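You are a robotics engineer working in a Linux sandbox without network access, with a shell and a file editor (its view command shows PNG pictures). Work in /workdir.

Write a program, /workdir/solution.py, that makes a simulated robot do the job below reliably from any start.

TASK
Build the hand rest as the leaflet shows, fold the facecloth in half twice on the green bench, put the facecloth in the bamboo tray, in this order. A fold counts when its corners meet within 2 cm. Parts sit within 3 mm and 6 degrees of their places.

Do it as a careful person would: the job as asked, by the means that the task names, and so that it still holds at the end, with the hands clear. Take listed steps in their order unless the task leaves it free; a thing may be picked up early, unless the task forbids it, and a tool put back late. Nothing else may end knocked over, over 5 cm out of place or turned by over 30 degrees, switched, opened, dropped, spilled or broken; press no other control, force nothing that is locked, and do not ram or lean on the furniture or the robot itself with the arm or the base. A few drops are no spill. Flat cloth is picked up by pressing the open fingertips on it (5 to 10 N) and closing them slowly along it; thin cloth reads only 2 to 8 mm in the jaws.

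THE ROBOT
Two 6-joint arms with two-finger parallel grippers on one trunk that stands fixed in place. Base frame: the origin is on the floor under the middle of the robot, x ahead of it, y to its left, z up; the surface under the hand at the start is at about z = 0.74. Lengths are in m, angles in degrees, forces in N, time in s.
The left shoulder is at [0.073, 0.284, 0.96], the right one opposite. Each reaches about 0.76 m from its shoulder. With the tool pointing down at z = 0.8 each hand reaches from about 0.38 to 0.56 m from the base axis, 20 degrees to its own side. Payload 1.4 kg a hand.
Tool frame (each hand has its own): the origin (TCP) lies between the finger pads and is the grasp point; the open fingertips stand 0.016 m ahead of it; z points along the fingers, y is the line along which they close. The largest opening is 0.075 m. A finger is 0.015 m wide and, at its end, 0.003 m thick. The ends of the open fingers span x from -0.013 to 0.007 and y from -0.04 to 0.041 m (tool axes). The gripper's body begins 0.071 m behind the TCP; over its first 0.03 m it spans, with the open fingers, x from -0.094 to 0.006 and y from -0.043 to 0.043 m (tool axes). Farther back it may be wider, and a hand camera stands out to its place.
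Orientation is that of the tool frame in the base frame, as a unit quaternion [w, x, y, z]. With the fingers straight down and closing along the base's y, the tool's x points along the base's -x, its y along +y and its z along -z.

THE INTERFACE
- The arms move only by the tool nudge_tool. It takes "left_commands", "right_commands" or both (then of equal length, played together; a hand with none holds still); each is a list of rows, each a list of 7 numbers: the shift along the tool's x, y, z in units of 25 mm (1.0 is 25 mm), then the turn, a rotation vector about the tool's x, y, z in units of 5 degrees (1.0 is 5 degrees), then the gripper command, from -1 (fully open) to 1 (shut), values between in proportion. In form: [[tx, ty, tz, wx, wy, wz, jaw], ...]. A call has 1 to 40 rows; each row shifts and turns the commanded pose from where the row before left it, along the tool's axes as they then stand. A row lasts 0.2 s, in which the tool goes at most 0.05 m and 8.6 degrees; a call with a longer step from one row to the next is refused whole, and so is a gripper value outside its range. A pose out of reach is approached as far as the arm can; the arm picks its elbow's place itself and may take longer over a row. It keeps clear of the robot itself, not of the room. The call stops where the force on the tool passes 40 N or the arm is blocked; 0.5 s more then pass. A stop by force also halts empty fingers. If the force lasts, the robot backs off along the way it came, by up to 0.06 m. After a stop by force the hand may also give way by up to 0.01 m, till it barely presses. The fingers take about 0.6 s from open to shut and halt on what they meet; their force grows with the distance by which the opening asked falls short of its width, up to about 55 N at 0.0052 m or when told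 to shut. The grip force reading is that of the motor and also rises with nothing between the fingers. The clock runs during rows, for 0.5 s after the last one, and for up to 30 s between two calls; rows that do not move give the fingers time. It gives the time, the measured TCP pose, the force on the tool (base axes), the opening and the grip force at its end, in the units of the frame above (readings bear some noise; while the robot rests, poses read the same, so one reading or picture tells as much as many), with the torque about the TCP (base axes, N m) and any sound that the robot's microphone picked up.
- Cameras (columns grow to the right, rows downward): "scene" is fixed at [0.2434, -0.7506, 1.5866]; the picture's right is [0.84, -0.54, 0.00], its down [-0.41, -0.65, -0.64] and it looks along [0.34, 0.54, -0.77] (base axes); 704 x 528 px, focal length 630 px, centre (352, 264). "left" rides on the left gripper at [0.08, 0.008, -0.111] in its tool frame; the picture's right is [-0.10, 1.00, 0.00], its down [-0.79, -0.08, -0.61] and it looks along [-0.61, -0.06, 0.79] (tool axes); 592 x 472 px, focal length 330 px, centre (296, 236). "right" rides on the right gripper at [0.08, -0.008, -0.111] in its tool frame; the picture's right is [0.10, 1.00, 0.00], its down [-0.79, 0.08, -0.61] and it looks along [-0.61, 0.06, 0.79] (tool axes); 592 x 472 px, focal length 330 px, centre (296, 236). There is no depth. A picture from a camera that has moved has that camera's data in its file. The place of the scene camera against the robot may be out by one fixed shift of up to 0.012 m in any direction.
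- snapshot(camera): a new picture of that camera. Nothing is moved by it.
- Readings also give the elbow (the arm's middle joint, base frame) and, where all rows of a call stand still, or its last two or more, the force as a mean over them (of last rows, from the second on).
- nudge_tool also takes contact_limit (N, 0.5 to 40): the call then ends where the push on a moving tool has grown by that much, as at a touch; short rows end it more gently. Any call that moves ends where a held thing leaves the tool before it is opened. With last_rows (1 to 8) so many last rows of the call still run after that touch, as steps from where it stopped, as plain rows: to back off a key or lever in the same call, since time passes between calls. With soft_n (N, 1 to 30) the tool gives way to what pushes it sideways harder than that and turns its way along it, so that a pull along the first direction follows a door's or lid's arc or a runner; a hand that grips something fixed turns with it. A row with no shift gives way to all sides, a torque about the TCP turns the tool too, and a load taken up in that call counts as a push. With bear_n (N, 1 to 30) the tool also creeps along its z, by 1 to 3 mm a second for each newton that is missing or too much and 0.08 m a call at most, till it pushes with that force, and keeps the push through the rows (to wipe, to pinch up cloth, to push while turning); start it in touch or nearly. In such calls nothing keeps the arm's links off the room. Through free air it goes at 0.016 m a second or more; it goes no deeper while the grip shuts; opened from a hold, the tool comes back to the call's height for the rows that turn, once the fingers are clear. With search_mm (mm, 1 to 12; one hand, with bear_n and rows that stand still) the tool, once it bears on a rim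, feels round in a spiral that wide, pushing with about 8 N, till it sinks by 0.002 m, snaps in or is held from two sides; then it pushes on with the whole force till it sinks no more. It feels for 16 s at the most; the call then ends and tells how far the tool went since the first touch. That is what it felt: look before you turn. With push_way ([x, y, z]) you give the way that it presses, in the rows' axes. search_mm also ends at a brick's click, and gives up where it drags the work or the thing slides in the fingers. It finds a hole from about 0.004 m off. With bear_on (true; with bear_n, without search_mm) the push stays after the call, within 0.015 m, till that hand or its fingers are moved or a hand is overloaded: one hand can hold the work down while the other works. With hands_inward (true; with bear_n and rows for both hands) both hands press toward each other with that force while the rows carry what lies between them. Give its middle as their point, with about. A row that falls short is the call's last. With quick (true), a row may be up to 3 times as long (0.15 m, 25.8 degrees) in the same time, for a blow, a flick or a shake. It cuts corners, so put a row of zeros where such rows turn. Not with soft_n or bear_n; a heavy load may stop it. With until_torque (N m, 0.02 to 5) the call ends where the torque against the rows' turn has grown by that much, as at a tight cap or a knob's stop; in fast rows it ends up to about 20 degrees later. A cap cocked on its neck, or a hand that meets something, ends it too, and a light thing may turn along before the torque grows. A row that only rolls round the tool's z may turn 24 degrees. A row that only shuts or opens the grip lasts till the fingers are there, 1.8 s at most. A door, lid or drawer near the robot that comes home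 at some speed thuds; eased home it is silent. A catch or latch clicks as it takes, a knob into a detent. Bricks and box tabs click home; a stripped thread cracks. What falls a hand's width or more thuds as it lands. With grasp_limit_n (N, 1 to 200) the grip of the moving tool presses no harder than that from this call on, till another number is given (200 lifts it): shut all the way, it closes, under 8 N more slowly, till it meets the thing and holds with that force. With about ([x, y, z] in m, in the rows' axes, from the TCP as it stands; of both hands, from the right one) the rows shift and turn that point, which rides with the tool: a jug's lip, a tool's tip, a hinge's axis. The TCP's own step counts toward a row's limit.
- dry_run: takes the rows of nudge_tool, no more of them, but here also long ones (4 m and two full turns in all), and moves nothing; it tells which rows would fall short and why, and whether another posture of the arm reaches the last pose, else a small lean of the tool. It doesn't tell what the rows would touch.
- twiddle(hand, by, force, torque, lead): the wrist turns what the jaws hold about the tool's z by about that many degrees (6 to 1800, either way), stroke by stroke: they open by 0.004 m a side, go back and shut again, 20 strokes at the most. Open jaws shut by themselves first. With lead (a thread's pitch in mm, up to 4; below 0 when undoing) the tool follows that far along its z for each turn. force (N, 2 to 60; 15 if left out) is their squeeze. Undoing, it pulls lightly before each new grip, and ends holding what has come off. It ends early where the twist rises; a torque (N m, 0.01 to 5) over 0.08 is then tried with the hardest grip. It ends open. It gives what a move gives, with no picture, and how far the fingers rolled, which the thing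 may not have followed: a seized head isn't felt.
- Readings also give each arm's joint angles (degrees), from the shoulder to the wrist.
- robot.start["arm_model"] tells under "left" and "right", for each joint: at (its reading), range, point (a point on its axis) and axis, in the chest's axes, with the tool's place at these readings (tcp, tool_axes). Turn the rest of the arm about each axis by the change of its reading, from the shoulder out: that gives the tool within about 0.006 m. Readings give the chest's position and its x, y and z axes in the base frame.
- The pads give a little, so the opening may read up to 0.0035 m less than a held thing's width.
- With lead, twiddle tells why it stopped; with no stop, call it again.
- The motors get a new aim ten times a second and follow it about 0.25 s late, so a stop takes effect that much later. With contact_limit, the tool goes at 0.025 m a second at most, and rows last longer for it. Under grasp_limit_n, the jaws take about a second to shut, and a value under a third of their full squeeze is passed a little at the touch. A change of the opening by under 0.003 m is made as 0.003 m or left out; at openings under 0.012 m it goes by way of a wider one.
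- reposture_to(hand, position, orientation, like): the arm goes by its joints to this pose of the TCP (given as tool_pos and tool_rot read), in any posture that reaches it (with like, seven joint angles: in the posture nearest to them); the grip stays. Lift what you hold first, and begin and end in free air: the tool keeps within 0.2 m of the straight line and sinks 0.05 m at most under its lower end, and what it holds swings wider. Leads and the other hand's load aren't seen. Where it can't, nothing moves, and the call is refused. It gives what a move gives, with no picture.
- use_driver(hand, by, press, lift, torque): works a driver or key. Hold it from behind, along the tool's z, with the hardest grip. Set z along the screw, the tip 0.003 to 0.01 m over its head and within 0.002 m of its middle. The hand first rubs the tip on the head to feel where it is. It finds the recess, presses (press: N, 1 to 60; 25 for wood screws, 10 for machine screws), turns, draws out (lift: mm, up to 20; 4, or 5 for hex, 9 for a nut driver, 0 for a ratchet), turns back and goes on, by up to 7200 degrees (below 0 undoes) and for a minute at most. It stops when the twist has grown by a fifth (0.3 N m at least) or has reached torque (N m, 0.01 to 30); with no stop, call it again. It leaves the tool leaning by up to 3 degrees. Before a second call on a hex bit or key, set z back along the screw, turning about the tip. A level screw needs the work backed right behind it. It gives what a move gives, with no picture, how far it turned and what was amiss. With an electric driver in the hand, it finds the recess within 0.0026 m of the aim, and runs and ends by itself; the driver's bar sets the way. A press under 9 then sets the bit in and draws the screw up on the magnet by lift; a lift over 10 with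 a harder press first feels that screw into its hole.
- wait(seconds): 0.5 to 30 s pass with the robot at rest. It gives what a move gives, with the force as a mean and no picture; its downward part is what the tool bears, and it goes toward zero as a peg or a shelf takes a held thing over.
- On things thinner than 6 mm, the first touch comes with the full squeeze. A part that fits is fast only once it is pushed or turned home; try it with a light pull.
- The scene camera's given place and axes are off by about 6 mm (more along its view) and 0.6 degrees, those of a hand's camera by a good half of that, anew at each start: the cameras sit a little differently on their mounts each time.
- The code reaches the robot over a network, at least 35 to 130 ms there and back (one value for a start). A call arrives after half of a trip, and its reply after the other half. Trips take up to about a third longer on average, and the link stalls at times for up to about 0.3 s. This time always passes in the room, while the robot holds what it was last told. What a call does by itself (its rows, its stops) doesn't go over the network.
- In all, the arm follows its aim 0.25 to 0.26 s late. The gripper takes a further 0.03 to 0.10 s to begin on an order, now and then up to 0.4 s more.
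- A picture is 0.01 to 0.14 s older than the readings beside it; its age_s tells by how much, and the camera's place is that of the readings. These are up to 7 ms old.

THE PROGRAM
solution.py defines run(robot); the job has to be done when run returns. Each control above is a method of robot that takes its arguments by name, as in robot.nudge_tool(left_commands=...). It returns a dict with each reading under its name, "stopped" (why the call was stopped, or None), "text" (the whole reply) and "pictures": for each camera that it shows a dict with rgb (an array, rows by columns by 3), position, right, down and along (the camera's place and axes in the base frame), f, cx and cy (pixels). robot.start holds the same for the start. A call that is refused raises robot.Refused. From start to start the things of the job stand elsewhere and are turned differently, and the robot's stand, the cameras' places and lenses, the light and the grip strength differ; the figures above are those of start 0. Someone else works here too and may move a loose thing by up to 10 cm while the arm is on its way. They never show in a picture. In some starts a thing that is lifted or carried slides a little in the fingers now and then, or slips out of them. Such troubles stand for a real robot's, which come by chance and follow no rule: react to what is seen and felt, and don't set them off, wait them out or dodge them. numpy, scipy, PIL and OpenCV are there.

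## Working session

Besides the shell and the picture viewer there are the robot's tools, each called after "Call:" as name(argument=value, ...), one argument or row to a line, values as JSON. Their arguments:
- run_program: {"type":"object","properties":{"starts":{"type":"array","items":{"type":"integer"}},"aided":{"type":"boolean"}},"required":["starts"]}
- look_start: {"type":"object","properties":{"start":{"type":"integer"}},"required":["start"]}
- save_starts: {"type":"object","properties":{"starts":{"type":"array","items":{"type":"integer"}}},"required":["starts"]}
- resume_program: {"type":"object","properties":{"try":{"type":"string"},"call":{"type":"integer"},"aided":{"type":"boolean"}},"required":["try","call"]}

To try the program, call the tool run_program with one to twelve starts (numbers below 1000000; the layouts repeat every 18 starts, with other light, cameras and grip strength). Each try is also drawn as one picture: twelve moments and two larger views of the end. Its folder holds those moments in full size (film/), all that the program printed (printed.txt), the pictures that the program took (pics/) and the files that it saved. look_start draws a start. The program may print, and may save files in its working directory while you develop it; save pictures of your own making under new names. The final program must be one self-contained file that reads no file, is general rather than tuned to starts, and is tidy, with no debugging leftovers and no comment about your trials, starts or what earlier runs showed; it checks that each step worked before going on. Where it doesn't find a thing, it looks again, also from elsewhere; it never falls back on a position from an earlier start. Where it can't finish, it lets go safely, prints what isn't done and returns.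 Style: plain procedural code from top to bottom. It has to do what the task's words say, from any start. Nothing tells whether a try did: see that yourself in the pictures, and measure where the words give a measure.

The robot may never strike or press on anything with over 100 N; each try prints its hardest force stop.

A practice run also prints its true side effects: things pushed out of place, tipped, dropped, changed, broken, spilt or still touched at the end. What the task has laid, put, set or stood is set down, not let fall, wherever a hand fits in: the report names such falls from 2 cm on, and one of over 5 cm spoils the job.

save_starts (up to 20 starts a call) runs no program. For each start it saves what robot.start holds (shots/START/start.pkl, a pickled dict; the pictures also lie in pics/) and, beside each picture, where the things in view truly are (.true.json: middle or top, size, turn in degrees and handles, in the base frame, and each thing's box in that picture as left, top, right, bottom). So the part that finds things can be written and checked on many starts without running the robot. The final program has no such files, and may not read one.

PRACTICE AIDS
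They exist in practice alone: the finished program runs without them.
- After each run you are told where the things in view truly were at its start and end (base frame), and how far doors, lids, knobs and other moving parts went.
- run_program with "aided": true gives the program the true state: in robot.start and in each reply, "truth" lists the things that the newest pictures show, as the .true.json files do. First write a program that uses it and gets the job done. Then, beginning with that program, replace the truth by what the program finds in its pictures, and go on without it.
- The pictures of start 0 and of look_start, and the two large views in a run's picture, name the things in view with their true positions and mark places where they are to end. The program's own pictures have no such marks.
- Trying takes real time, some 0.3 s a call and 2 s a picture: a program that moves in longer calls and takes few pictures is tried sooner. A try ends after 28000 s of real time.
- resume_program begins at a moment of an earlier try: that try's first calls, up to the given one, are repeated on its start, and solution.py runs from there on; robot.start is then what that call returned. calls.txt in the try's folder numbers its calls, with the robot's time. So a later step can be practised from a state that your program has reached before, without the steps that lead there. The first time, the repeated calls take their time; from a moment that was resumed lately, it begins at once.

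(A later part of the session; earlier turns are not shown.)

```bash
cd /workdir && ls src && wc -l src/*.py && cat src/k_job.py
```

```text
a_base.py
b_edges.py
c_things.py
d_calib.py
e_find.py
f_reach.py
g_build.py
h_cloth.py
i_handle.py
i_then_fold.py
j_stow.py
k_job.py
z_dev.py
   253 src/a_base.py
   217 src/b_edges.py
    51 src/c_things.py
   124 src/d_calib.py
   177 src/e_find.py
   145 src/f_reach.py
   336 src/g_build.py
   175 src/h_cloth.py
   593 src/i_handle.py
   226 src/i_then_fold.py
   150 src/j_stow.py
   145 src/k_job.py
   112 src/z_dev.py
  2704 total


# ---------------------------------------------------------------- the job

STEPS = ["build the hand rest", "fold the facecloth twice", "put the facecloth in the tray"]
# For the strip and the packet: the bounds of its length along the open side, of its width at the far end,
# and of the notches that a corner out of place leaves at the near and the far end of the open side.
BOUNDS = {1: np.array([[0.3, 0.316], [0.141, 0.153], [0, 0.016], [0, 0.0145]]),
          2: np.array([[0.151, 0.166], [0.146, 0.165], [0, 0.013], [0, 0.02]])}


def outline_error(cloth, folds):
    """By how much the outline departs from that of a cloth whose corners meet."""
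    corners = box_of(cloth)
    x, y, _ = apply(inverse(frame(turn(UP, heading_of(axes_of(corners)[0])), corners[0])), cloth["outline"]).T

    def span(along, across, first):
        slices = [along[np.abs(across - at) < 0.002] for at in first + np.arange(0, 0.031, 0.0025)]
        return np.mean([np.ptp(part) if len(part) else 0.0 for part in slices])
    sizes = np.array([span(x, y, 0.018), span(y, x, x.max() - 0.055), *np.linalg.norm(cloth["outline"] - corners[:2, None], axis=2).min(1)])
    low, high = BOUNDS[folds].T
    log('FIT', folds, mm(sizes[:3]), mm(sizes[3:]), mm([x.max(), y.max()]))  #dev
    return max(*(low - sizes), *(sizes - high), x.max() - high[0] - 0.005, y.max() - high[1] - 0.006)


def flatten(cloth):
    """Spread the cloth till it is ready to be folded: draw its corners out while that helps, then hang it and lay it out.
    One that will not spread is shaken out by a corner."""
    pulls, before = 0, 0.0
    for step in range(1, 31):
        cshow('state')  #dev
        corners = in_order(four_corners(cloth))
        flat, handy, growing = is_flat(cloth, corners), plan_pair(corners)[0] < 80, cloth["area"] > 1.03 * before
        before, pulls = cloth["area"], pulls + 1 + (not growing)
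        if S['now']['t'] > S.get('until', 1e9) + 100: break  #dev
        if flat and handy:
            return cloth
        if step > 2 and squares()[1].min() > 700:
            raise Unfinished("the bench has no free place that both hands reach")
        if step % 11 == 0 and cloth["area"] < 0.8 * SIDE ** 2:
            where, pulls, before = shake_out(HANDS[step % 2], cloth), 0, 0.0
        elif handy and np.linalg.norm(corners[0] - corners[3]) > np.clip(0.28 - 0.02 * pulls, 0.12, 0.21):
            where, pulls, before = hang_and_lay(corners), 0, 0.0
        elif growing and cloth["area"] < 0.9 * SIDE ** 2:
            where = stretch(cloth, corners)
        else:
            where = present(cloth, corners)
        cloth = survey(where)
    raise Unfinished("the facecloth would not lie flat")


def unfold(cloth):
    """Open a cloth that lies as a packet or as a strip."""
    for _ in range(3):
        if cloth["area"] < 0.42 * SIDE ** 2:
            cloth = survey(reopen(fetch(cloth, peeling_cost, 90), 4))
        elif outline_error(cloth, 1) < 0.03:
            cloth = survey(reopen(cloth, 2))
        else:
            break
        cshow('undone')  #dev
    return cloth


def fold_twice(cloth, folded):
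    """Fold the cloth and check each fold; one whose corners do not meet is opened and made anew. folded: whether it has been before."""
    for attempt in range(7):
        leeway = 0.001 * attempt
        if S['now']['t'] > S.get('until', 1e9): break  #dev
        cloth = survey(first_fold(flatten(unfold(cloth) if attempt or folded else cloth)))
        cshow('folded')  #dev
        for _ in range(3):
            if outline_error(cloth, 1) < leeway:
                cloth = survey(second_fold(cloth))
                cshow('folded')  #dev
        if outline_error(cloth, 2) < leeway:
            return cloth
    raise Unfinished("the folds did not come out right")


def put_in_tray(hand, cloth):
    """Stow the packet, trying anew while it lies unharmed beside the well; gives the cloth."""
    for _ in range(4):
        over_well = beyond(cloth["middle"], well(), WELL_SIZE) < 0
        cloth = survey(slip_in(hand, cloth) if over_well else stow(hand, cloth))
        cshow('stowed'); log('OUT', mm([beyond(cloth["outline"], well(), WELL_SIZE).max()]), mm(apply(inverse(well()), box_of(cloth).mean(0))), round(wrap(heading_of(axes_of(box_of(cloth))[0]) - heading_of(well()[:3, 0]), 90)), round(S['laid']))  #dev
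        if in_well(cloth) or outline_error(cloth, 2) > 0.015:
            break
    return cloth


def fold_and_stow(to_do):
    """Fold the cloth and put it in the well; if its corners have parted on the way, take it out and begin again."""
    hand, cloth = nearest_hand(well()[:3, 3]), survey()
    for attempt in range(3):
        for _ in range(3 if attempt else 0):
            if over_tray(cloth):
                cloth = survey(take_back(hand, cloth))
                cshow('undone')  #dev
        to_do[:] = STEPS[1:]
        cloth = fold_twice(cloth, attempt > 0)
        to_do[:] = STEPS[2:]
        cloth = put_in_tray(hand, cloth)
        if in_well(cloth) and outline_error(cloth, 2) < 0.012:
            return
        if S['now']['t'] > S.get('until', 1e9): break  #dev
    raise Unfinished("the facecloth does not lie neatly in the well")


def clear_hands():
    """Set down whatever is held and take both hands out of the way."""
    set_down([hand for hand in HANDS if S["jaw"][hand] == 0 and 0.001 < opening(hand) < 0.015])
    for hand in HANDS:
        if S["jaw"][hand] == 0 and opening(hand) > 0.015:
            move(hand, shifted(S["aim"][hand], (BENCH_Z - tips(here(hand))[2]) * UP), speed=0.025, contact_limit=6)
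            set_jaws(hand, min(opening(hand) + 0.014, MAX_OPENING), 3)
            rise(hand, 0.06)
        park(hand)


def run(robot):
    begin(robot)
    dev_begin(robot)  #dev
    start_filter(robot.start)
    S.update(loose=[], glimpsed=[], mistaken=[], built={}, bamboo={}, bench=0, cloth=None, laid=0.0)
    dev_group()  #dev
    to_do = list(STEPS)
    try:
        view = find_tray(robot.start)
        hand = view["hand"]
        note_parts(view)
        note_bench(chart(view))
        build_hand_rest(hand)
        to_do[:] = STEPS[1:]
        park(hand)
        meet_tray(other(hand))
        fold_and_stow(to_do)
        log('RECHECK'); park(other(hand)); inspect(hand, [3, 4]); log('STANDS', sorted(S['built']))  #dev
    except (Unfinished, robot.Refused) as reason:
        print("Not done: %s (%s)." % (", ".join(to_do), reason))
        log('FAILED', reason)  #dev
    except Exception:  #dev
        import traceback; log('FAILED', traceback.format_exc()[-700:])  #dev
    clear_hands()
    cshow('end')  #dev
```

```bash
cd /workdir && cat src/h_cloth.py
```

```text
# ---------------------------------------------------------------- seeing the cloth and the free bench

CLOTH_Z = BENCH_Z + 0.004
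MAP_LOW, MAP_HIGH, MAP_STEP = np.array([-0.05, -0.55]), np.array([0.95, 0.95]), 0.0025
UNSEEN, OTHER, GREEN, PINK = range(4)


def colours(view):
    """Each pixel's class: the bench's green, the cloth's pink or something else."""
    red, yellow, _ = np.moveaxis(tints(view["smooth"]), -1, 0)
    full = view["smooth"] > 258
    green = (red < -0.05) & (yellow - red > np.where(full[..., 1], 0.05, 0.21))
    pink = np.minimum(red, red - 1.6 * yellow) > np.where(full[..., 0], 0.02, 0.14)
    classes = np.select([pink, green], [PINK, GREEN], OTHER).astype(np.uint8)
    paint_boxes(classes, view, part_boxes(), OTHER)
    return classes * view["free"]


def chart(view, z=CLOTH_Z):
    """The picture's classes laid out on the bench."""
    _, pixels, seen = top_view(view, z, MAP_LOW, MAP_HIGH, MAP_STEP)
    return sample(colours(view), pixels, nearest=True) * seen


def scene_chart():
    """A chart by the fixed camera, of which only the bench and the cloth count, since the arms hide much from it."""
    classes = chart(view_of(S["robot"].snapshot(camera="scene")["pictures"]["scene"]))
    return classes * (classes > OTHER)


def cells(points):
    """The chart's column and row for places on the bench."""
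    return ((np.asarray(points)[..., :2] - MAP_LOW) / MAP_STEP)[..., ::-1]


def places(columns_rows, z=CLOTH_Z):
    xy = MAP_LOW + MAP_STEP * np.asarray(columns_rows, float)[..., ::-1]
    return np.concatenate([xy, np.full_like(xy[..., :1], z)], -1)


def disc(radius):
    return cv2.getStructuringElement(cv2.MORPH_ELLIPSE, (2 * int(round(radius / MAP_STEP)) + 1,) * 2)


def cloth_in(classes):
    """The cloth in a chart: its cells, outline, area and middle, and the places where it runs out of sight."""
    pink = cv2.morphologyEx((classes == PINK).astype(np.uint8), cv2.MORPH_CLOSE, disc(0.0025))
    contours = cv2.findContours(pink, cv2.RETR_EXTERNAL, cv2.CHAIN_APPROX_NONE)[0]
    contour = max(contours, key=cv2.contourArea, default=None)
    if contour is None or cv2.contourArea(contour) * MAP_STEP ** 2 < 0.003:
        return None
    mask = cv2.drawContours(np.zeros_like(pink), [contour], 0, 1, -1)
    outline = places(contour[:, 0])
    hidden = sample(cv2.dilate((classes == UNSEEN).astype(np.uint8), disc(0.005)), contour[:, 0], nearest=True) > 0
    return dict(mask=mask, outline=outline, area=mask.sum() * MAP_STEP ** 2, hidden=outline[hidden], plain=~hidden,
                middle=places(np.argwhere(mask).mean(0)[::-1]))


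def lookout(hand, target, avoid=None):
    """A high pose from which the camera sees the bench round target as steeply and as freely as may be."""
    base, options = S["arm"][hand]["base"], []
    for swing in range(-90, 91, 30):
        for pitch in range(-30, 31, 10):
            for roll in range(-30, 31, 10):
                R = down_pose([0, 0, 0], heading_of(target - base) + swing, pitch, roll)
                ray = apply(R @ S["mount"][hand], unit([0, -0.27, 1])) - (R @ S["mount"][hand])[:3, 3]
                for distance in (0.55, 0.48):
                    T = shifted(R, target - distance * ray - (R @ S["mount"][hand])[:3, 3])
                    cost = np.degrees(np.arccos(-ray[2])) + 150 * (0.55 - distance) + 0.05 * abs(swing)
                    cost += 20 * max(0, 6 - slack(hand, T)) + 500 * max(0, 0.2 - T[0, 3])
                    if avoid is not None:
                        cost += max(0, 60 - np.degrees(np.linalg.norm(offset(avoid, T)[3:])))
                    options.append((cost, T))
    return min(options, key=lambda option: option[0])[1]


def meet_tray(hand):
    """Calibrate the second hand on the tray, as far as it gets a good view of it."""
    for T in (vantage(hand, tray()[:3, 3], 0.40), lookout(hand, tray()[:3, 3]), vantage(hand, tray()[:3, 3], 0.46, 25)):
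        travel(hand, T, width=MAX_OPENING, speed=0.25)
        view = look(hand)
        fit = see_tray(view, part_boxes(), need=0.8, tries=80)
        log('meet', hand, round(fit['share'], 2), fit['count'])  #dev
        note_bench(chart(view))
        if fit["good"]:
            return note_bamboo(view)


def nearest_hand(p):
    return min(HANDS, key=lambda hand: np.linalg.norm(p - S["arm"][hand]["base"]))


def survey(target=None):
    """Look from above, and elsewhere if need be, till the whole cloth is seen; gives the cloth."""
    spots = [np.array([x, y, CLOTH_Z]) for x, y in ((0.45, 0.2), (0.3, 0.55), (0.45, -0.15), (0.6, 0.45), (0.3, -0.5))]
    classes, T, cloth, hand, asked = None, None, None, None, False
    for k in range(7):
        if target is None:
            guess = None if asked else cloth_in(scene_chart())
            target, classes, asked = guess["middle"] if guess else spots[k % len(spots)], None, True
        if classes is None and (hand is None or hand != nearest_hand(target)):
            hand = nearest_hand(target)
            park(other(hand))
        T = lookout(hand, target, T)
        travel(hand, T, width=MAX_OPENING, speed=0.25)
        early = cloth_in(chart(look(hand)))  #dev
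        take(S["robot"].wait(seconds=0.5))
        view = look(hand)
        late = cloth_in(chart(view)); early and late and np.linalg.norm(early['middle'] - late['middle']) > 0.005 and log('  SWAY', mm(late['middle'] - early['middle']))  #dev
        see_tray(view, part_boxes(), need=0.8)
        new = chart(view)
        note_bench(new)
        if np.median(view["rgb"].max(2)[view["free"] > 0]) > 240:
            note_bench(scene_chart())
        cloth = cloth_in(new)
        classes = new if classes is None or (cloth and not len(cloth["hidden"])) else np.where(classes == UNSEEN, new, classes)
        cloth = cloth_in(classes)
        log('  survey', hand, cloth and (round(float(cloth['area']), 4), len(cloth['hidden']), cloth['middle'][:2]))  #dev
        if cloth and len(cloth["hidden"]) < 4:
            break
        target = cloth and (cloth["middle"] + cloth["hidden"].mean(0)) / 2
    if not cloth:
        raise Unfinished("the facecloth was not found")
    S["cloth"] = cloth  #dev
    return dict(cloth, view=view)


def note_bench(classes):
    """Add a chart to what is known of the bench, and find what stands on it besides the tray."""
    S["bench"] = np.maximum(S["bench"], np.minimum(classes, GREEN))
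    free = cv2.morphologyEx((S["bench"] == GREEN).astype(np.uint8), cv2.MORPH_CLOSE, disc(0.008))
    S["free"] = cv2.morphologyEx(free, cv2.MORPH_OPEN, disc(0.012))
    rest = np.zeros_like(free)
    if S["free"].any():
        cv2.fillConvexPoly(rest, cv2.convexHull(cv2.findNonZero(S["free"])), 1)
    S["free"] = cv2.morphologyEx(S["free"] | rest & (S["bench"] == UNSEEN), cv2.MORPH_CLOSE, disc(0.008))
    corners = apply(tray(), ring(np.add(TRAY_SIZE[:2], 0.09), 0.02, 0)[0])
    cv2.fillConvexPoly(rest, np.round(cells(corners)).astype(np.int32), 0)
    rest[:int(cells([0.3, 0])[1])] = 0
    rest = cv2.morphologyEx(rest * (S["bench"] == OTHER) * (1 - free), cv2.MORPH_OPEN, disc(0.015))
    S["distance"] = cv2.distanceTransform(1 - rest, cv2.DIST_L2, 3) * MAP_STEP


def border(cloth, F, heading, first, last):
    """The straight border of the cloth toward a heading in the frame F, between two places along it:
    how far out it passes F's origin and by how many degrees it is turned; None if too little of it is seen."""
    outline = apply(inverse(F @ frame(turn(UP, heading), 0)), cloth["outline"])
    slices = [np.flatnonzero(np.abs(outline[:, 1] - y) < 0.002) for y in np.arange(first, last, 0.005)]
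    edge = np.array([outline[k] for k in (ks[outline[ks, 0].argmax()] for ks in slices if len(ks)) if cloth["plain"][k]])
    if len(edge) < 6:
        return None
    slope, out = theilslopes(edge[:, 0], edge[:, 1], method="joint")[:2]
    return out, -np.degrees(np.arctan(slope))


def stagger(view, F):
    """How far the top layer's corner lies from that of the layer that shows beyond it; 0 if none does. F: a frame on the top layer
    at the outline's corner, with x outward along the open side and y inward. The top layer's edge is seen as a step in brightness."""
    pixels = project(view, apply(F, 0.001 * np.stack(np.meshgrid(np.arange(-70, 12), np.arange(-12, 80), [0], indexing="ij"), -1)[:, :, 0]))
    pink = ndimage.median_filter(sample(colours(view), pixels, nearest=True) == PINK, 3)
    steps = np.gradient(np.log(sample(view["smooth"], pixels).sum(-1)), axis=0) * ndimage.binary_erosion(pink, iterations=2, border_value=1)
    sides, rows, columns = pink.argmax(1), np.arange(len(pink))[:, None], np.arange(3, 25)
    side = int(np.median(sides[25:35]))
    lines = [ndimage.map_coordinates(steps, [rows + slope * columns, 0 * rows + side + columns], order=1) for slope in np.linspace(-0.2, 0.2, 5)]
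    scores = np.abs(ndimage.uniform_filter1d(lines, 15, axis=2)).mean(2).max(0)
    edges = np.flatnonzero((scores > max(2 * np.median(scores[:35]), 0.3 * scores.max())) & (scores == ndimage.maximum_filter1d(scores, 5)))
    edge = next((edge for edge in edges if edge > 25), None)
    if edge is None:
        return 0.0
    spots, eye = np.argwhere(pink[:, :side + 45]), apply(inverse(F), view["T"][:3, 3])
    gap = 0.001 * (spots[(spots @ [1, -0.4]).argmax()] - [edge - 1, np.median(sides[edge - 13:edge - 2])]) - 0.007 * eye[:2] / eye[2]
    S['gap'] = gap  #dev
    return np.linalg.norm(gap)
```

```bash
cd /workdir && cat src/i_then_fold.py
```

```text
# ---------------------------------------------------------------- folding

# The first fold has its frame (x ahead, y left) at the near right corner of the strip that it makes. Its path: how far to the left
# and how high the held edge goes. ENDS: where the fingertips end, from the corners that they meet. The upper layer is laid
# a centimetre ahead of the lower one, which the longer way round the second crease then uses up.
LAY = ((0.005, 0.28), (0.055, 0.255), (0.098, 0.225), (0.155, 0.165), (0.2, 0.105), (0.16, 0.09))
ROLLS = dict(left=-20, right=30)
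ENDS = dict(left=np.array([0.006, 0.012, 0.015]), right=np.array([0.0265, 0.006, 0.015]))
# The second fold: the hands' height while they roll the crease on, the crease's radius, and how far from the far edge it is to stop.
# HIDDEN: how far to the right the strip's edge lies where the hand's camera loses it.
ROLLING, CREASE, HALF, HIDDEN = 0.066, 0.014, 0.157, 0.05


def box_of(cloth, ahead=5):
    """The corners of the least rectangle round the cloth, in order."""
    box = cv2.boxPoints(cv2.minAreaRect(cloth["outline"][:, :2].astype(np.float32))).astype(float)
    box = np.column_stack([box, np.full(4, CLOTH_Z)])
    return in_order(box if np.cross(box[1] - box[0], box[2] - box[1])[2] > 0 else box[::-1], ahead)


def stops_of(F, out, z, width=SIDE - 2 * INSET):
    """Each hand's place and attitude in the first fold, with the held edge this far to the left and this high."""
    return {hand: (apply(F, [(SIDE + side * width) / 2, out, z]), heading_of(F[:3, 0]), 0, ROLLS[hand]) for hand, (side, _) in SIDES.items()}


def plan_drag(F):
    """Cost and length of the best pull toward the robot for a strip that lies at F, so that its far end is within easy reach."""
    yaw, best = heading_of(F[:3, 0]), (np.inf, 0.0)
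    for drag in np.arange(0, 0.151, 0.015):
        far = F @ frame(np.eye(3), [SIDE - drag, 0, 0])
        cost = 3200 * drag ** 2 + bother("right", apply(far, [-0.015, INSET, 0.02]), yaw + 90, 30)
        if cost < best[0]:
            cost += bother("right", apply(far, [0.02, INSET, 0.04]), yaw + 90, 30) + bother("right", far[:3, 3], yaw + 45, 0, 17)
            best = min(best, (cost + bother("left", apply(far, [-0.015, SIDE / 2 - INSET, 0.02]), yaw - 90, 35), drag))
    return best


def strip_cost(F):
    """How awkward it is to make the first fold at F, and then the second."""
    yaw = heading_of(F[:3, 0])
    cost = crowding(apply(F, [(a, b, 0) for a in np.linspace(0, SIDE, 5) for b in (0, 0.2)])) + 0.05 * (yaw - 5) ** 2
    for out, z in ((-0.015, 0.305), (0.195, 0.105), (0.0, 0.01)):
        stops = stops_of(F, out, z)
        cost += sum(bother(hand, *stop) for hand, stop in stops.items())
        cost += 4000 * max(0, 0.015 - apart({hand: leaning(hand, *stop) for hand, stop in stops.items()}))
    cost += 2 * bother("left", apply(F, [-0.005, 0.13, -0.005]), yaw - 90, 35, 12) + 2 * bother("right", apply(F, [0, 0.01, -0.005]), yaw + 90, 30, -12)
    return cost + plan_drag(F)[0]


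def strip_place():
    """The best frame for the first fold, found in steps of a centimetre and five degrees."""
    known = {}

    def place(x, y, yaw):
        return frame(turn(UP, 5 * yaw), [0.01 * x, 0.01 * y, CLOTH_Z])

    def cost(step):
        if step not in known:
            known[step] = strip_cost(place(*step)) + 25 * max(0, 30 - step[0])
        return known[step]
    best = min([(x, y, 1) for x in (30, 33) for y in (-2, 4, 10, 16)], key=cost)
    for _ in range(20):
        best = min([best] + [tuple(best + sign * np.array(d)) for sign in (1, -1) for d in ((1, 0, 0), (0, 1, 0), (0, 0, 1), (1, 1, 0), (0, 1, -1))], key=cost)
    log('strip', np.array(best), round(cost(best)), np.round(plan_drag(place(*best)), 3))  #dev
    return place(*best)


def hang(F, offs):
    """Lift the held edge till the cloth hangs free and swing it to where the first fold begins; gives the hands' distance, or None."""
    starts = {hand: tips(here(hand)) - offs[hand] for hand in HANDS}
    line, width = heading_of(starts["left"] - starts["right"]), np.linalg.norm((starts["left"] - starts["right"])[:2])
    ends, paths = stops_of(F, -0.018, 0.305, width), {hand: [] for hand in HANDS}
    for s, t in ((0.02, 0), (0.1, 0), (0.25, 0), (0.6, 0), (0.9, 0), (1, 0.2), (1, 0.4), (1, 0.6), (1, 0.8), (1, 1)):
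        p = starts["right"] + (ends["right"][0] - starts["right"]) * [t, t, s]
        across = way(line + t * wrap(heading_of(F[:3, 0]) - line))
        for hand, (_, heading, pitch, roll) in ends.items():
            paths[hand].append((p + offs[hand] + width * across * (hand == "left"), facing(hand) + t * wrap(heading - facing(hand)), pitch, t * roll))
    return width if carry(paths, 0.12) else None


def come_down(ends):
    """Bring the fingertips of both hands to these places, as nearly as the cloth between them allows."""
    line = unit(ends["left"] - ends["right"])
    for _ in range(2):
        lacks = {hand: end - tips(here(hand)) for hand, end in ends.items()}
        pull = max((lacks["left"] - lacks["right"]) @ line / 2, 0) * line
        glide({hand: [shifted(S["aim"][hand], lack - SIDES[hand][0] * pull)] for hand, lack in lacks.items()}, 0.04)
    log('  miss', [(mm(ends[hand] - tips(here(hand))).tolist(), opening(hand)) for hand in ends])  #dev
    cshow('over'); snap('right', 'landing')  #dev


def land_first(F, offs):
    """Bring the held corners down on the lower ones, which each hand looks at while it can see its own; False if the near one is not seen.
    A corner that is not seen is taken to lie as far ahead of its usual place as the other."""
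    ahead, left, stops = F[:3, 0], F[:3, 1], stops_of(F, 0, 0)
    usual = {hand: apply(F, [(SIDE - 0.008) * (hand == "left"), 0.01, 0]) + offs[hand] for hand in HANDS}
    marks, sighted, inward = dict(usual), {}, dict(left=unit(2.2 * left - ahead), right=unit(left + ahead))
    for hands, reach, back, z in ((["left"], 0.1, 0.083, 0.06), (HANDS, 0.075, 0.03, 0.04), (["right"], 0.05, 0.009, 0.016), (["right"], 0.025, 0, 0)):
        seen = {hand: outermost(look(hand), marks[hand], inward[hand], reach, 0.004) for hand in hands}
        log('  marks', {hand[0]: (None if p is None else mm(F[:3, :3].T @ (p - usual[hand]))[:2].round().tolist(), opening(hand)) for hand, p in seen.items()})  #dev
        sighted.update({hand: p for hand, p in seen.items() if p is not None})
        moved = next(((p - usual[hand]) @ ahead for hand, p in sighted.items()), 0)
        marks = {hand: sighted.get(hand, usual[hand] + moved * ahead) for hand in HANDS}
        ends = {hand: mark + F[:3, :3] @ ENDS[hand] for hand, mark in marks.items()}
        ends["right"] += 0.5 * np.clip((marks["right"] - usual["right"]) @ left, 0, 0.04) * left
        if back and not carry({hand: [(end + back * left + z * UP, *stops[hand][1:])] for hand, end in ends.items()}, 0.07):
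            return False
    if "right" in sighted:
        come_down(ends)
    return "right" in sighted


def first_fold(cloth):
    """Hang the spread cloth by its near corners, swing it a quarter round, lay half of it out to the left and bring the rest back
    over it, so that a strip lies lengthwise ahead; gives where it then lies."""
    corners, F = in_order(four_corners(cloth)), strip_place()
    options = dict(toward=axes_of(corners)[1])
    offs = seize_pair(corners, (45, 45, 35), plan_pair(corners)[1], left=options, right=options)
    if not offs:
        return cloth["middle"]
    cshow('pinched')  #dev
    for _ in range(3):
        width = hang(F, offs)
        cshow('hang')  #dev
        rows = [stops_of(F, out, z, width or 0) for out, z in LAY]
        if not (width and carry({hand: [(stops[hand][0] + offs[hand], *stops[hand][1:]) for stops in rows] for hand in HANDS}, 0.09)):
            break
        cshow('laid')  #dev
        if land_first(F, offs):
            let_go(HANDS, -F[:3, 1])
            return apply(F, [SIDE / 2, SIDE / 4, 0])
        if not all(map(holds_cloth, HANDS)):
            break
    set_down(HANDS)
    return apply(F, [SIDE / 2, SIDE / 4, 0])


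def under(hand, heading):
    """A frame on the cloth beneath a hand's fingertips."""
    return frame(turn(UP, heading), tips(here(hand)) * [1, 1, 0] + CLOTH_Z * UP)


def see_crease(F):
    """How far the strip's far edge lies ahead of F (None if it is not seen) and of the crease behind it, and its right edge, if seen."""
    view = look("right")
    cloth, eye = cloth_in(chart(view)), apply(inverse(F), view["T"][:3, 3])
    near_side = cloth and border(cloth, F, -90, -0.04, 0.03)
    first = max(-0.01, 0.008 - near_side[0]) if near_side else -0.01
    far, rear = (cloth and border(cloth, F, *side) for side in ((0, first, first + 0.07), (180, -0.08, -first)))
    side = cloth and border(cloth, F, -90, 0.03 - rear[0] if rear else -0.06, far[0] - 0.015 if far else 0.015)
    if not (far and rear):
        log('  nocrease', far and round(1000 * far[0]), rear, side and 'side %d/%d' % (1000 * side[0], side[1]))  #dev
        return far and far[0], np.inf, side
    slant = np.arctan2(eye[0] + rear[0], eye[2])
    length = far[0] + rear[0] - CREASE * (np.tan(slant) + 1 / np.cos(slant) - np.pi / 2)
    log('  crease z %d far %d/%d rear %d/%d D %d' % (1000 * (tips(here('right'))[2] - CLOTH_Z), 1000 * far[0], far[1], 1000 * rear[0], rear[1], 1000 * length), side and 'side %d/%d' % (1000 * side[0], side[1]), opening('left'), opening('right'))  #dev
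    return far[0], length, side    return far[0], length, side


def land_second(heading, across, inset, attitudes):
    """Roll the crease on till it halves the strip, then lay the held end on the far one; False if that is not seen or the hold is lost.
    across: the way from the right hand to the left one; inset: how far from the right edge the right hand holds."""
    def step(F, ahead, left, z):
        ends = dict(right=apply(F, [ahead, left, z]), left=apply(F, across + [ahead, left, z]))
        lags = {hand: tips(S["aim"][hand]) - tips(pose(hand)) for hand in HANDS}
        return carry({hand: [(end + lags[hand], *attitudes[hand])] for hand, end in ends.items()}, 0.06) and ends

    def aside(side, at):
        return inset - 0.001 - (side[0] - at * np.tan(np.radians(side[1])) if side else HIDDEN)
    for gain in (1.5, 2, 2, 2, 2):
        F = under("right", heading)
        far, length, side = see_crease(F)
        if far is None:
            if not step(F, 0.01, 0, ROLLING - 0.01):
                return False
            continue
        lacking = max(min(length - HALF, (far - 0.064) / gain), 0)
        if lacking < 0.003:
            break
        if not step(F, gain * lacking, aside(side, gain * lacking), ROLLING):
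            return False
    if far is None:
        return False
    left = aside(side, far)
    if not step(F, 2 * lacking + 0.018, left, 0.036):
        return False
    cshow('low')  #dev
    end, F = apply(F, [far, left, 0]), under("right", heading)
    side, end = see_crease(F)[2], apply(inverse(F), end)
    ends = step(F, end[0] - 0.032, np.clip(aside(side, end[0]), end[1] - 0.008, end[1] + 0.008) if side else end[1], 0.02)
    if ends:
        come_down(ends)
    return bool(ends)


def second_fold(cloth):
    """Pinch both layers at the strip's two near corners, draw it nearer and take them over onto the far ones; gives where it then lies."""
    corners = box_of(cloth)
    ahead, left = axes_of(corners)
    drag = plan_drag(frame(turn(UP, heading_of(ahead)), corners[0]))[1]
    beside = leaning("left", corners[3] + 0.01 * ahead - 0.03 * left, heading_of(-left), 35)
    offs = seize_pair(corners, (45, 45, 45), beside, right=dict(toward=left, leeway=0, grip=BOTH_LAYERS),
                      left=dict(toward=-left, leeway=0, grip=dict(BOTH_LAYERS, least=0.001)))
    if not offs:
        return cloth["middle"]
    cshow('pinched')  #dev
    starts = {hand: under(hand, 0)[:3, 3] for hand in HANDS}
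    held = cloth_in(chart(look("right")))
    edge = held and border(held, under("right", heading_of(ahead)), -90, 0.035, 0.12)
    inset = np.clip(edge[0] - 0.05 * np.tan(np.radians(edge[1])), 0.005, 0.04) if edge else INSET
    attitudes = {hand: (heading_of(-side * left), np.degrees(np.arcsin(-side * here(hand)[:3, 2] @ left))) for hand, (side, _) in SIDES.items()}
    far = corners[1] + offs["right"] * [1, 1, 0] - max(drag - 0.03, 0) * ahead
    length = (far - starts["right"]) @ ahead
    lift = [(0, 0.04 + 0.3 * drag), (0, 0.055 + drag)] if drag else [(0.01, 0.025), (0.05, 0.06)]
    arc = lift + [(max(length - 0.19, 0), 0.075 + 0.35 * drag), (length - 0.15, 0.1), (length - 0.125, 0.095), (length - 0.105, ROLLING + 0.004)]
    across = np.array([(offs["left"] - offs["right"]) @ ahead, (starts["left"] - starts["right"]) @ left + 0.005, 0])
    log('  drag', drag, round(length, 3), mm(across), [round(a[1]) for a in attitudes.values()], 'inset', mm([inset]), edge)  #dev
    laid = carry({hand: [(starts[hand] + s * ahead + z * UP, *attitudes[hand]) for s, z in arc] for hand in HANDS}, 0.08)
    cshow('laid')  #dev
    if laid and land_second(heading_of(ahead), across, inset, attitudes):
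        let_go(HANDS, ahead)
    else:
        set_down(HANDS)
    return far - SIDE / 4 * (ahead - left)
```

```bash
cd /workdir && cat src/j_stow.py && cat src/z_dev.py && cat exp/none.py exp/mock.py
```

```text
# ---------------------------------------------------------------- the folded cloth into the tray

# The packet is pinched at its open side, HOLD from the far edge, with the fingers closing at a SLANT to that side: the top layer,
# which slips outward in a pinch, then also slips ahead, where it is short. GRIP: where the fingertips then are, from the packet's middle.
# SKEW: by how much the packet turns as it is laid. Its path: how far before the end and how high the hold is.
HOLD, SLANT, GRIP, SKEW = 0.022, 35, (0.039, -0.043), 10
STOW_PATH = ((0.17, 0.21), (0.17, 0.175), (0.15, 0.145), (0.115, 0.113), (0.075, 0.077), (0.032, 0.04), (0, 0.014))
PLEAT = dict(PINCH, width=0.07, tilt=0, draw=0, force=10, most=0.04)


def well():
    return tray() @ frame(np.eye(3), [*WELL_MIDDLE, WELL_FLOOR])


def plan_stow(hand):
    """The best of the four ways for the packet to lie in the well: the way on and the stops that lay it out there."""
    plans = []
    for quarter in range(0, 360, 90):
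        G = well() @ frame(turn(UP, quarter), 0)
        onward = way(heading_of(G[:3, 0]) - SKEW - 46)
        for pitch, roll in ((pitch, roll) for pitch in range(-15, 31, 5) for roll in (15, 5)):
            stops = [(apply(G, [*GRIP, z]) - s * onward, heading_of(G[:3, 0]) - SKEW + SLANT, pitch, roll) for s, z in STOW_PATH]
            poses = [leaning(hand, *stop) for stop in stops[1::2] + stops[-1:]]
            flaps = np.array([p + s * np.cross(UP, onward) - 0.09 * UP for p, *_ in stops[:4] for s in (-0.08, -0.04, 0.04, 0.08)])
            cost = abs(pitch - 10) + 2 * (15 - roll) + 3 * np.degrees(np.linalg.norm(offset(poses[-1], down_pose(*stops[-1]))[3:]))
            cost += 1500 * max(0, 0.015 - gap_to(flaps, *rest_box())) + 15 * max(0, 5 - min(slack(hand, T) for T in poses))
            cost += 3 * max(0, *[abs(wrap(heading - heading_of(p - S["arm"][hand]["base"]))) - 105 for p, heading, *_ in stops])
            poses.append(shifted(poses[-1], 0.02 * onward))
            cost += 3000 * max(0, 0.018 - min(gap_to(apply(T, gripper_points(0.04)), *rest_box()) for T in poses))
            plans.append((cost, onward, stops))
    log('  stow', hand, [round(min(p[0] for p in plans[k:k + 20])) for k in (0, 20, 40, 60)], np.round(min(plans, key=lambda plan: plan[0])[2][0][1:]))  #dev
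    return min(plans, key=lambda plan: plan[0])[1:]


def plan_hold(hand, corners, grip, hold=None):
    """Cost and pose of the pinch at the packet's open side, and the tool's heading and pitch in it."""
    ahead = axes_of(corners)[0]
    heading, hold = heading_of(ahead) + SLANT, corners[1] - HOLD * ahead if hold is None else hold
    cost, T = plan_pinch(hand, hold, way(heading + 90), 0, 0, grip, toward=way(heading))
    return cost, T, heading, np.degrees(np.arcsin(T[:3, 2] @ way(heading)))


def find_hold(view, F):
    """Where the picture shows the place on the packet's open side at which it is to be held; F: a frame at its far right corner.
    The far edge is seen by its upper layers."""
    low, high = cloth_in(chart(view)), cloth_in(chart(view, CLOTH_Z + 3 * LAYER))
    side, far = low and border(low, F, -90, -0.075, -0.02), high and border(high, F, 0, 0.02, 0.08)
    log('  hold', side and mm(side[:1]), side and round(side[1]), far and mm(far[:1]), far and round(far[1]))  #dev
    if not side:
        return None
    at = (far[0] - 0.04 * np.tan(np.radians(far[1])) if far else 0) - HOLD
    return apply(F, [at, at * np.tan(np.radians(side[1])) - side[0], 0])


def take_packet(hand, corners, grip):
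    """Pinch all layers at the packet's open side and lift it part way; gives the tool's heading and pitch, or None if a layer stays behind."""
    ahead, left = axes_of(corners)
    hold = find_hold(hover(hand, plan_hold(hand, corners, grip)[1]), frame(turn(UP, heading_of(ahead)), corners[1]))
    cost, T, heading, pitch = plan_hold(hand, corners, grip, hold)
    log('  seize', hand, round(min(cost, 999)), round(pitch))  #dev
    if hold is None or cost > 200:
        return None
    if pinch(hand, T, way(heading + 90), grip):
        cshow('pinched'); snap(hand, 'pinched')  #dev
        low, start = S["aim"][hand], tips(here(hand))
        carry({hand: [(start + s * (left - ahead) + z * UP, heading, pitch, 15) for s, z in ((0.01, 0.035), (0.04, 0.085))]}, 0.08)
        bared = [hold + a * ahead + b * left for a in (-0.015, -0.005, 0.005) for b in (0.01, 0.02, 0.03)]
        left_behind = sample(chart(look(hand)), cells(bared), nearest=True) == PINK
        log('  UNDER', ''.join(map(str, 1 * left_behind)), opening(hand)); cshow('raised')  #dev
        if opening(hand) > grip["least"] and left_behind.mean() < 0.3:
            return heading, pitch
        move(hand, low, speed=0.06)
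    return let_go([hand], ahead - left, 0.0)


def swing_over(hand, start, end, hanging):
    """Carry hanging cloth of this length from one stop to another, higher where the hand rest is in the way."""
    base, path = S["arm"][hand]["base"], []
    over_rest = beyond(np.linspace(start[0], end[0], 20), *rest_box()).min() < 0.07
    first, last = ([wrap(heading - heading_of(p - base)), *lean] for p, heading, *lean in (start, end))
    for p, (swing, *lean) in zip(np.linspace(start[0], end[0], 7), np.linspace(first, last, 7)):
        p[2] = max(p[2], BENCH_Z + hanging + 0.13) if over_rest else p[2]
        path.append((p, heading_of(p - base) + swing, *lean))
    return carry({hand: [start] + path}, 0.1)


def drawn_in(hand, p, radius):
    """The place p, taken toward the arm's base till it lies within this radius of it."""
    out = (p - S["arm"][hand]["base"]) * [1, 1, 0]
    return p - max(0, np.linalg.norm(out) - radius) * unit(out)


def stow(hand, cloth):
    """Lift the packet, take it over and lay it out in the well; gives where it then lies."""
    park(other(hand))
    overview(hand)
    onward, stops = plan_stow(hand)
    grip = dict(ALL_LAYERS, pitch=np.clip(stops[-1][2], 5, 20))
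    cloth = fetch(cloth, lambda corners: plan_hold(hand, corners, grip)[0], 25)
    park(other(hand))
    held = take_packet(hand, box_of(cloth), grip)
    if held is None:
        return cloth["middle"]
    top = drawn_in(hand, (tips(here(hand)) + 0.05 * way(held[0] + 100)) * [1, 1, 0] + (BENCH_Z + 0.22) * UP, 0.5)
    swing_over(hand, (top, *held, 15), stops[0], 0.17)
    log('  lifted', opening(hand)); cshow('hang')  #dev
    carry({hand: stops}, 0.07)
    log('  laid', opening(hand), mm(tips(here(hand)) - stops[-1][0])); cshow('laid'); snap(hand, 'held')  #dev
    let_go([hand], onward, 0.0)
    S["laid"] = stops[-1][1] + SKEW - SLANT
    return well()[:3, 3]


def in_well(cloth):
    return beyond(cloth["outline"], well(), WELL_SIZE).max() < 0.006


def over_tray(cloth):
    return beyond(cloth["outline"], tray(), TRAY_SIZE).min() < 0


def slip_in(hand, cloth):
    """Slide a packet that lies on the well's rim into the well; gives where it then lies."""
    shift = well()[:3, 3] - box_of(cloth).mean(0)
    start = cloth["middle"] + 0.02 * unit(shift)
    log('SLIP', mm(shift))  #dev
    pull(hand, start, start + shift, 5)
    return well()[:3, 3]


def take_back(hand, cloth):
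    """Pinch up a pleat of a cloth that lies on the tray and lay it out on the bench, turned as it lay before; gives where it then lies."""
    park(other(hand))
    spot, heading = spot_on(cloth, well()[:3, 3], 0.04) * [1, 1, 0] + (well()[2, 3] + 2 * LAYER) * UP, S["laid"] + SLANT
    T = leaning(hand, spot, heading)
    travel(hand, shifted(T, 0.05 * UP), width=PLEAT["width"], speed=0.25)
    log('TAKE BACK', spot)  #dev
    if not pinch(hand, T, T[:3, 1], dict(PLEAT, above=spot[2] - BENCH_Z)):
        let_go([hand])
        return cloth["middle"]
    square = in_order(target_for(box_of(cloth), 0))
    near, middle = (square[0] + square[3]) / 2, square.mean(0)
    carry({hand: [(spot + 0.15 * UP, heading)]})
    swing_over(hand, (drawn_in(hand, spot + 0.33 * UP, 0.42), heading), (near + 0.33 * UP, SLANT), 0.25)
    cshow('hang')  #dev
    carry({hand: [(near + s * (middle - near) + z * UP, SLANT) for s, z in ((0.1, 0.2), (0.5, 0.11), (1, 0.025))]})
    let_go([hand], width=0.06)
    return middle


# ---------------------------------------------------------------- dev only
import pickle, time, os
np.set_printoptions(precision=4, suppress=True, linewidth=200)
NAME = {'leg': 'brass leg', 'bridge': 'walnut bridge', 'cushion': 'wrist cushion'}

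def truth(name, key='centre'):
    return [t for t in S.get('truth') or [] if t['name'] == NAME.get(name, name) and key in t]

def tframe(t): return frame(turn(UP, t['yaw']), t['centre'])

def log(*a):
    with open('log.txt', 'a') as f: print(f"[{S['now']['t']:6.1f}]", *a, file=f)

def slim(r): return {k: v for k, v in r.items() if k not in ('pictures', 'truth', 'arm_model')}

class Spy:
    def __init__(self, robot):
        self.r = robot; self.Refused = robot.Refused; self.start = robot.start; self.n = 0
        if 'arm_model' not in self.start:
            self.start = dict(self.start, arm_model=pickle.load(open('/workdir/shots/0/start.pkl', 'rb'))['arm_model'])
    def snapshot(self, camera):
        r = self.r.snapshot(camera=camera); self.n += 1
        if 'truth' in r: S['truth'] = r['truth']
        import inspect as _inspect
        tag = S.pop('tag', None) or [f.function for f in _inspect.stack(0)[1:] if f.function not in ('look', 'snap', '<listcomp>', '<dictcomp>')][0]
        keep = {k: S[k] for k in S if k not in ('robot', 'now', 'truth', 'arm', 'views')}
        p = dict(r['pictures'][camera]); p['rgb'] = np.asarray(p['rgb'], np.uint8)
        pickle.dump(dict(pic=p, cam=camera, tag=tag, truth=r.get('truth'), now=slim(S['now']), S=keep), open(f'snap_{self.n:03d}_{camera}_{tag}.pkl', 'wb'))
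        return r
    def __getattr__(self, name):
        def call(**kw):
            r = getattr(self.r, name)(**kw)
            with open('calls.pkl', 'ab') as f: pickle.dump(dict(name=name, kw=kw, reply=slim(r), aim=dict(S['aim'])), f)
            return r
        return call

def snap(cam, tag=''):
    S['tag'] = tag
    return S['robot'].snapshot(camera=cam)['pictures'][cam]

def dev_begin(robot):
    spy = Spy(robot); begin(spy); S['truth'] = robot.start.get('truth')

def show(tag, hand):
    r = S['now']
    D = inverse(S['aim'][hand]) @ pose(hand)
    log(f"{tag:10s} {hand[0]} p={here(hand)[:3,3] if 'x' in S else pose(hand)[:3,3]} err={((pose(hand)[:3,3]-S['aim'][hand][:3,3])*1000).round(1)} rot={np.degrees(rotvec(D[:3,:3])).round(1)} F={r[hand+'_contact_force']} open={r[hand+'_opening']} ff={r[hand+'_finger_force']} stop={r['stopped']}")

def mm(x): return (np.array(x) * [1000, 1000, 1000, 57.3, 57.3, 57.3][:len(x)]).round(1)

def in_tray(kind):
    t = truth('bamboo tray')
    if not t: return []
    T = tframe(t[0])
    return [(mm(apply(inverse(T), p['centre'])).tolist(), round(wrap(p['yaw'] - t[0]['yaw'], 180)), p.get('tilt')) for p in truth(kind)]

def off_truth(kind, T):
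    t = truth('bamboo tray')
    if not t or not truth(kind): return ''
    mine = apply(inverse(tray()), T[:3, 3])
    return 'err ' + str(mm(min((mine - apply(inverse(tframe(t[0])), p['centre']) for p in truth(kind)), key=np.linalg.norm)))

def cloth():
    t = truth('facecloth')
    return t[0] if t else None

def cshow(tag, cam='scene'):
    if not S.get('truth'): return
    snap(cam, tag); c = cloth()
    if c:
        C = np.array(c['own_corners'])
        log('TRUTH', tag, 'open', c.get('lies_open'), 'top', c.get('top_z'), (C * 1000).round().astype(int).tolist(), 'sides', (np.linalg.norm(C - np.roll(C, -1, 0), axis=1) * 1000).round().astype(int).tolist(), {k: v for k, v in c.items() if k not in ('name', 'box', 'corners', 'centre', 'top_z', 'own_corners', 'lies_open')} or '')
    return c

def prepare(robot):
    dev_begin(robot); start_filter(S['robot'].start)
    S.update(loose=[], glimpsed=[], mistaken=[], built={}, bamboo={}, bench=0, cloth=None, pulls=0)
    view = find_tray(S['robot'].start); note_parts(view); first = view['hand']
    note_bench(chart(view))
    park(first)
    meet_tray(other(first))
    return first

def log_cut(reply):
    import re
    why = re.findall(r'\(row \d+: ([^)]*)\)', reply['text'])[:1] or str(reply['stopped'])[:90]
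    if 'force on the tool changed' not in str(why) and S.get('cut') != str(why)[:25] + str(int(reply['t'] / 8)):
        S['cut'] = str(why)[:25] + str(int(reply['t'] / 8)); log('  cut short:', why)

def revive(robot, folder, t=None):
    import glob
    dev_begin(robot)
    rs = [pickle.load(open(f, 'rb')) for f in sorted(glob.glob('/workdir/runs/' + folder + '/snap_*'))]
    r = [r for r in rs if r['now']['t'] <= S['now']['t'] + 0.3][-1]
    S.update(r['S']); S['truth'] = r['truth']

def vlog(*a):
    if S.get('verbose'): log(*a)

def next_params():
    L = open('/workdir/exp/queue.txt').read().splitlines()
    open('/workdir/exp/queue.txt', 'w').write('\n'.join(L[1:]))
    P = eval('dict(' + L[0] + ')'); revive(P.pop('robot', None) or S['pending'], P['src']); log('PARAMS', L[0])
    return P

def box_log(c):
    log('BOX', mm(np.linalg.norm(box_of(c) - np.roll(box_of(c), 1, 0), axis=1)[:2]), round(c['area'], 4))

def dev_group():
    S["until"] = 760

# kinematic stand-in for the robot: finds Python errors and poses out of reach
exec(open('/workdir/dev.py').read())
import builtins
def log(*a): print(*a)
def cshow(*a): pass
def snap(*a): pass
def log_cut(r): pass
class Mock:
    Refused=RuntimeError
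    def __init__(s,r): s.r=r; s.now=dict(r['now']); s.T={h:S['aim'][h] for h in HANDS}; s.t=0; s.least=99
    def reply(s):
        for h in HANDS:
            T=s.T[h]; q=Rotation.from_matrix(T[:3,:3]).as_quat(); s.now[h+'_tool_pos']=T[:3,3]; s.now[h+'_tool_rot']=[q[3],*q[:3]]
            s.now[h+'_contact_force']=[0,0,8.0*(tips(true_pose(h,T))[2]<0.765)]
        return dict(s.now,stopped=None,text='')
    def nudge_tool(s,**kw):
        for h in HANDS:
            for row_ in kw.get(h+'_commands') or []:
                assert np.linalg.norm(row_[:3])<=2 and np.linalg.norm(row_[3:6])<=1.72,row_
                s.T[h]=s.T[h]@nudge(np.array(row_[:6])*([0.025]*3+[np.radians(5)]*3)); s.now[h+'_opening']=max((1-row_[6])/2*0.075,0.0035)
                s.least=min(s.least,slack(h,true_pose(h,s.T[h]),0.04))
        s.t+=0.2*max(len(kw.get(h+'_commands') or []) for h in HANDS)+0.5
        return s.reply()
def stage(f):
    r,v=recall(f); S['robot']=Mock(r); take(S['robot'].reply()); S.setdefault('skims',0)
    globals()['look']=lambda hand: v
    return r,v
```

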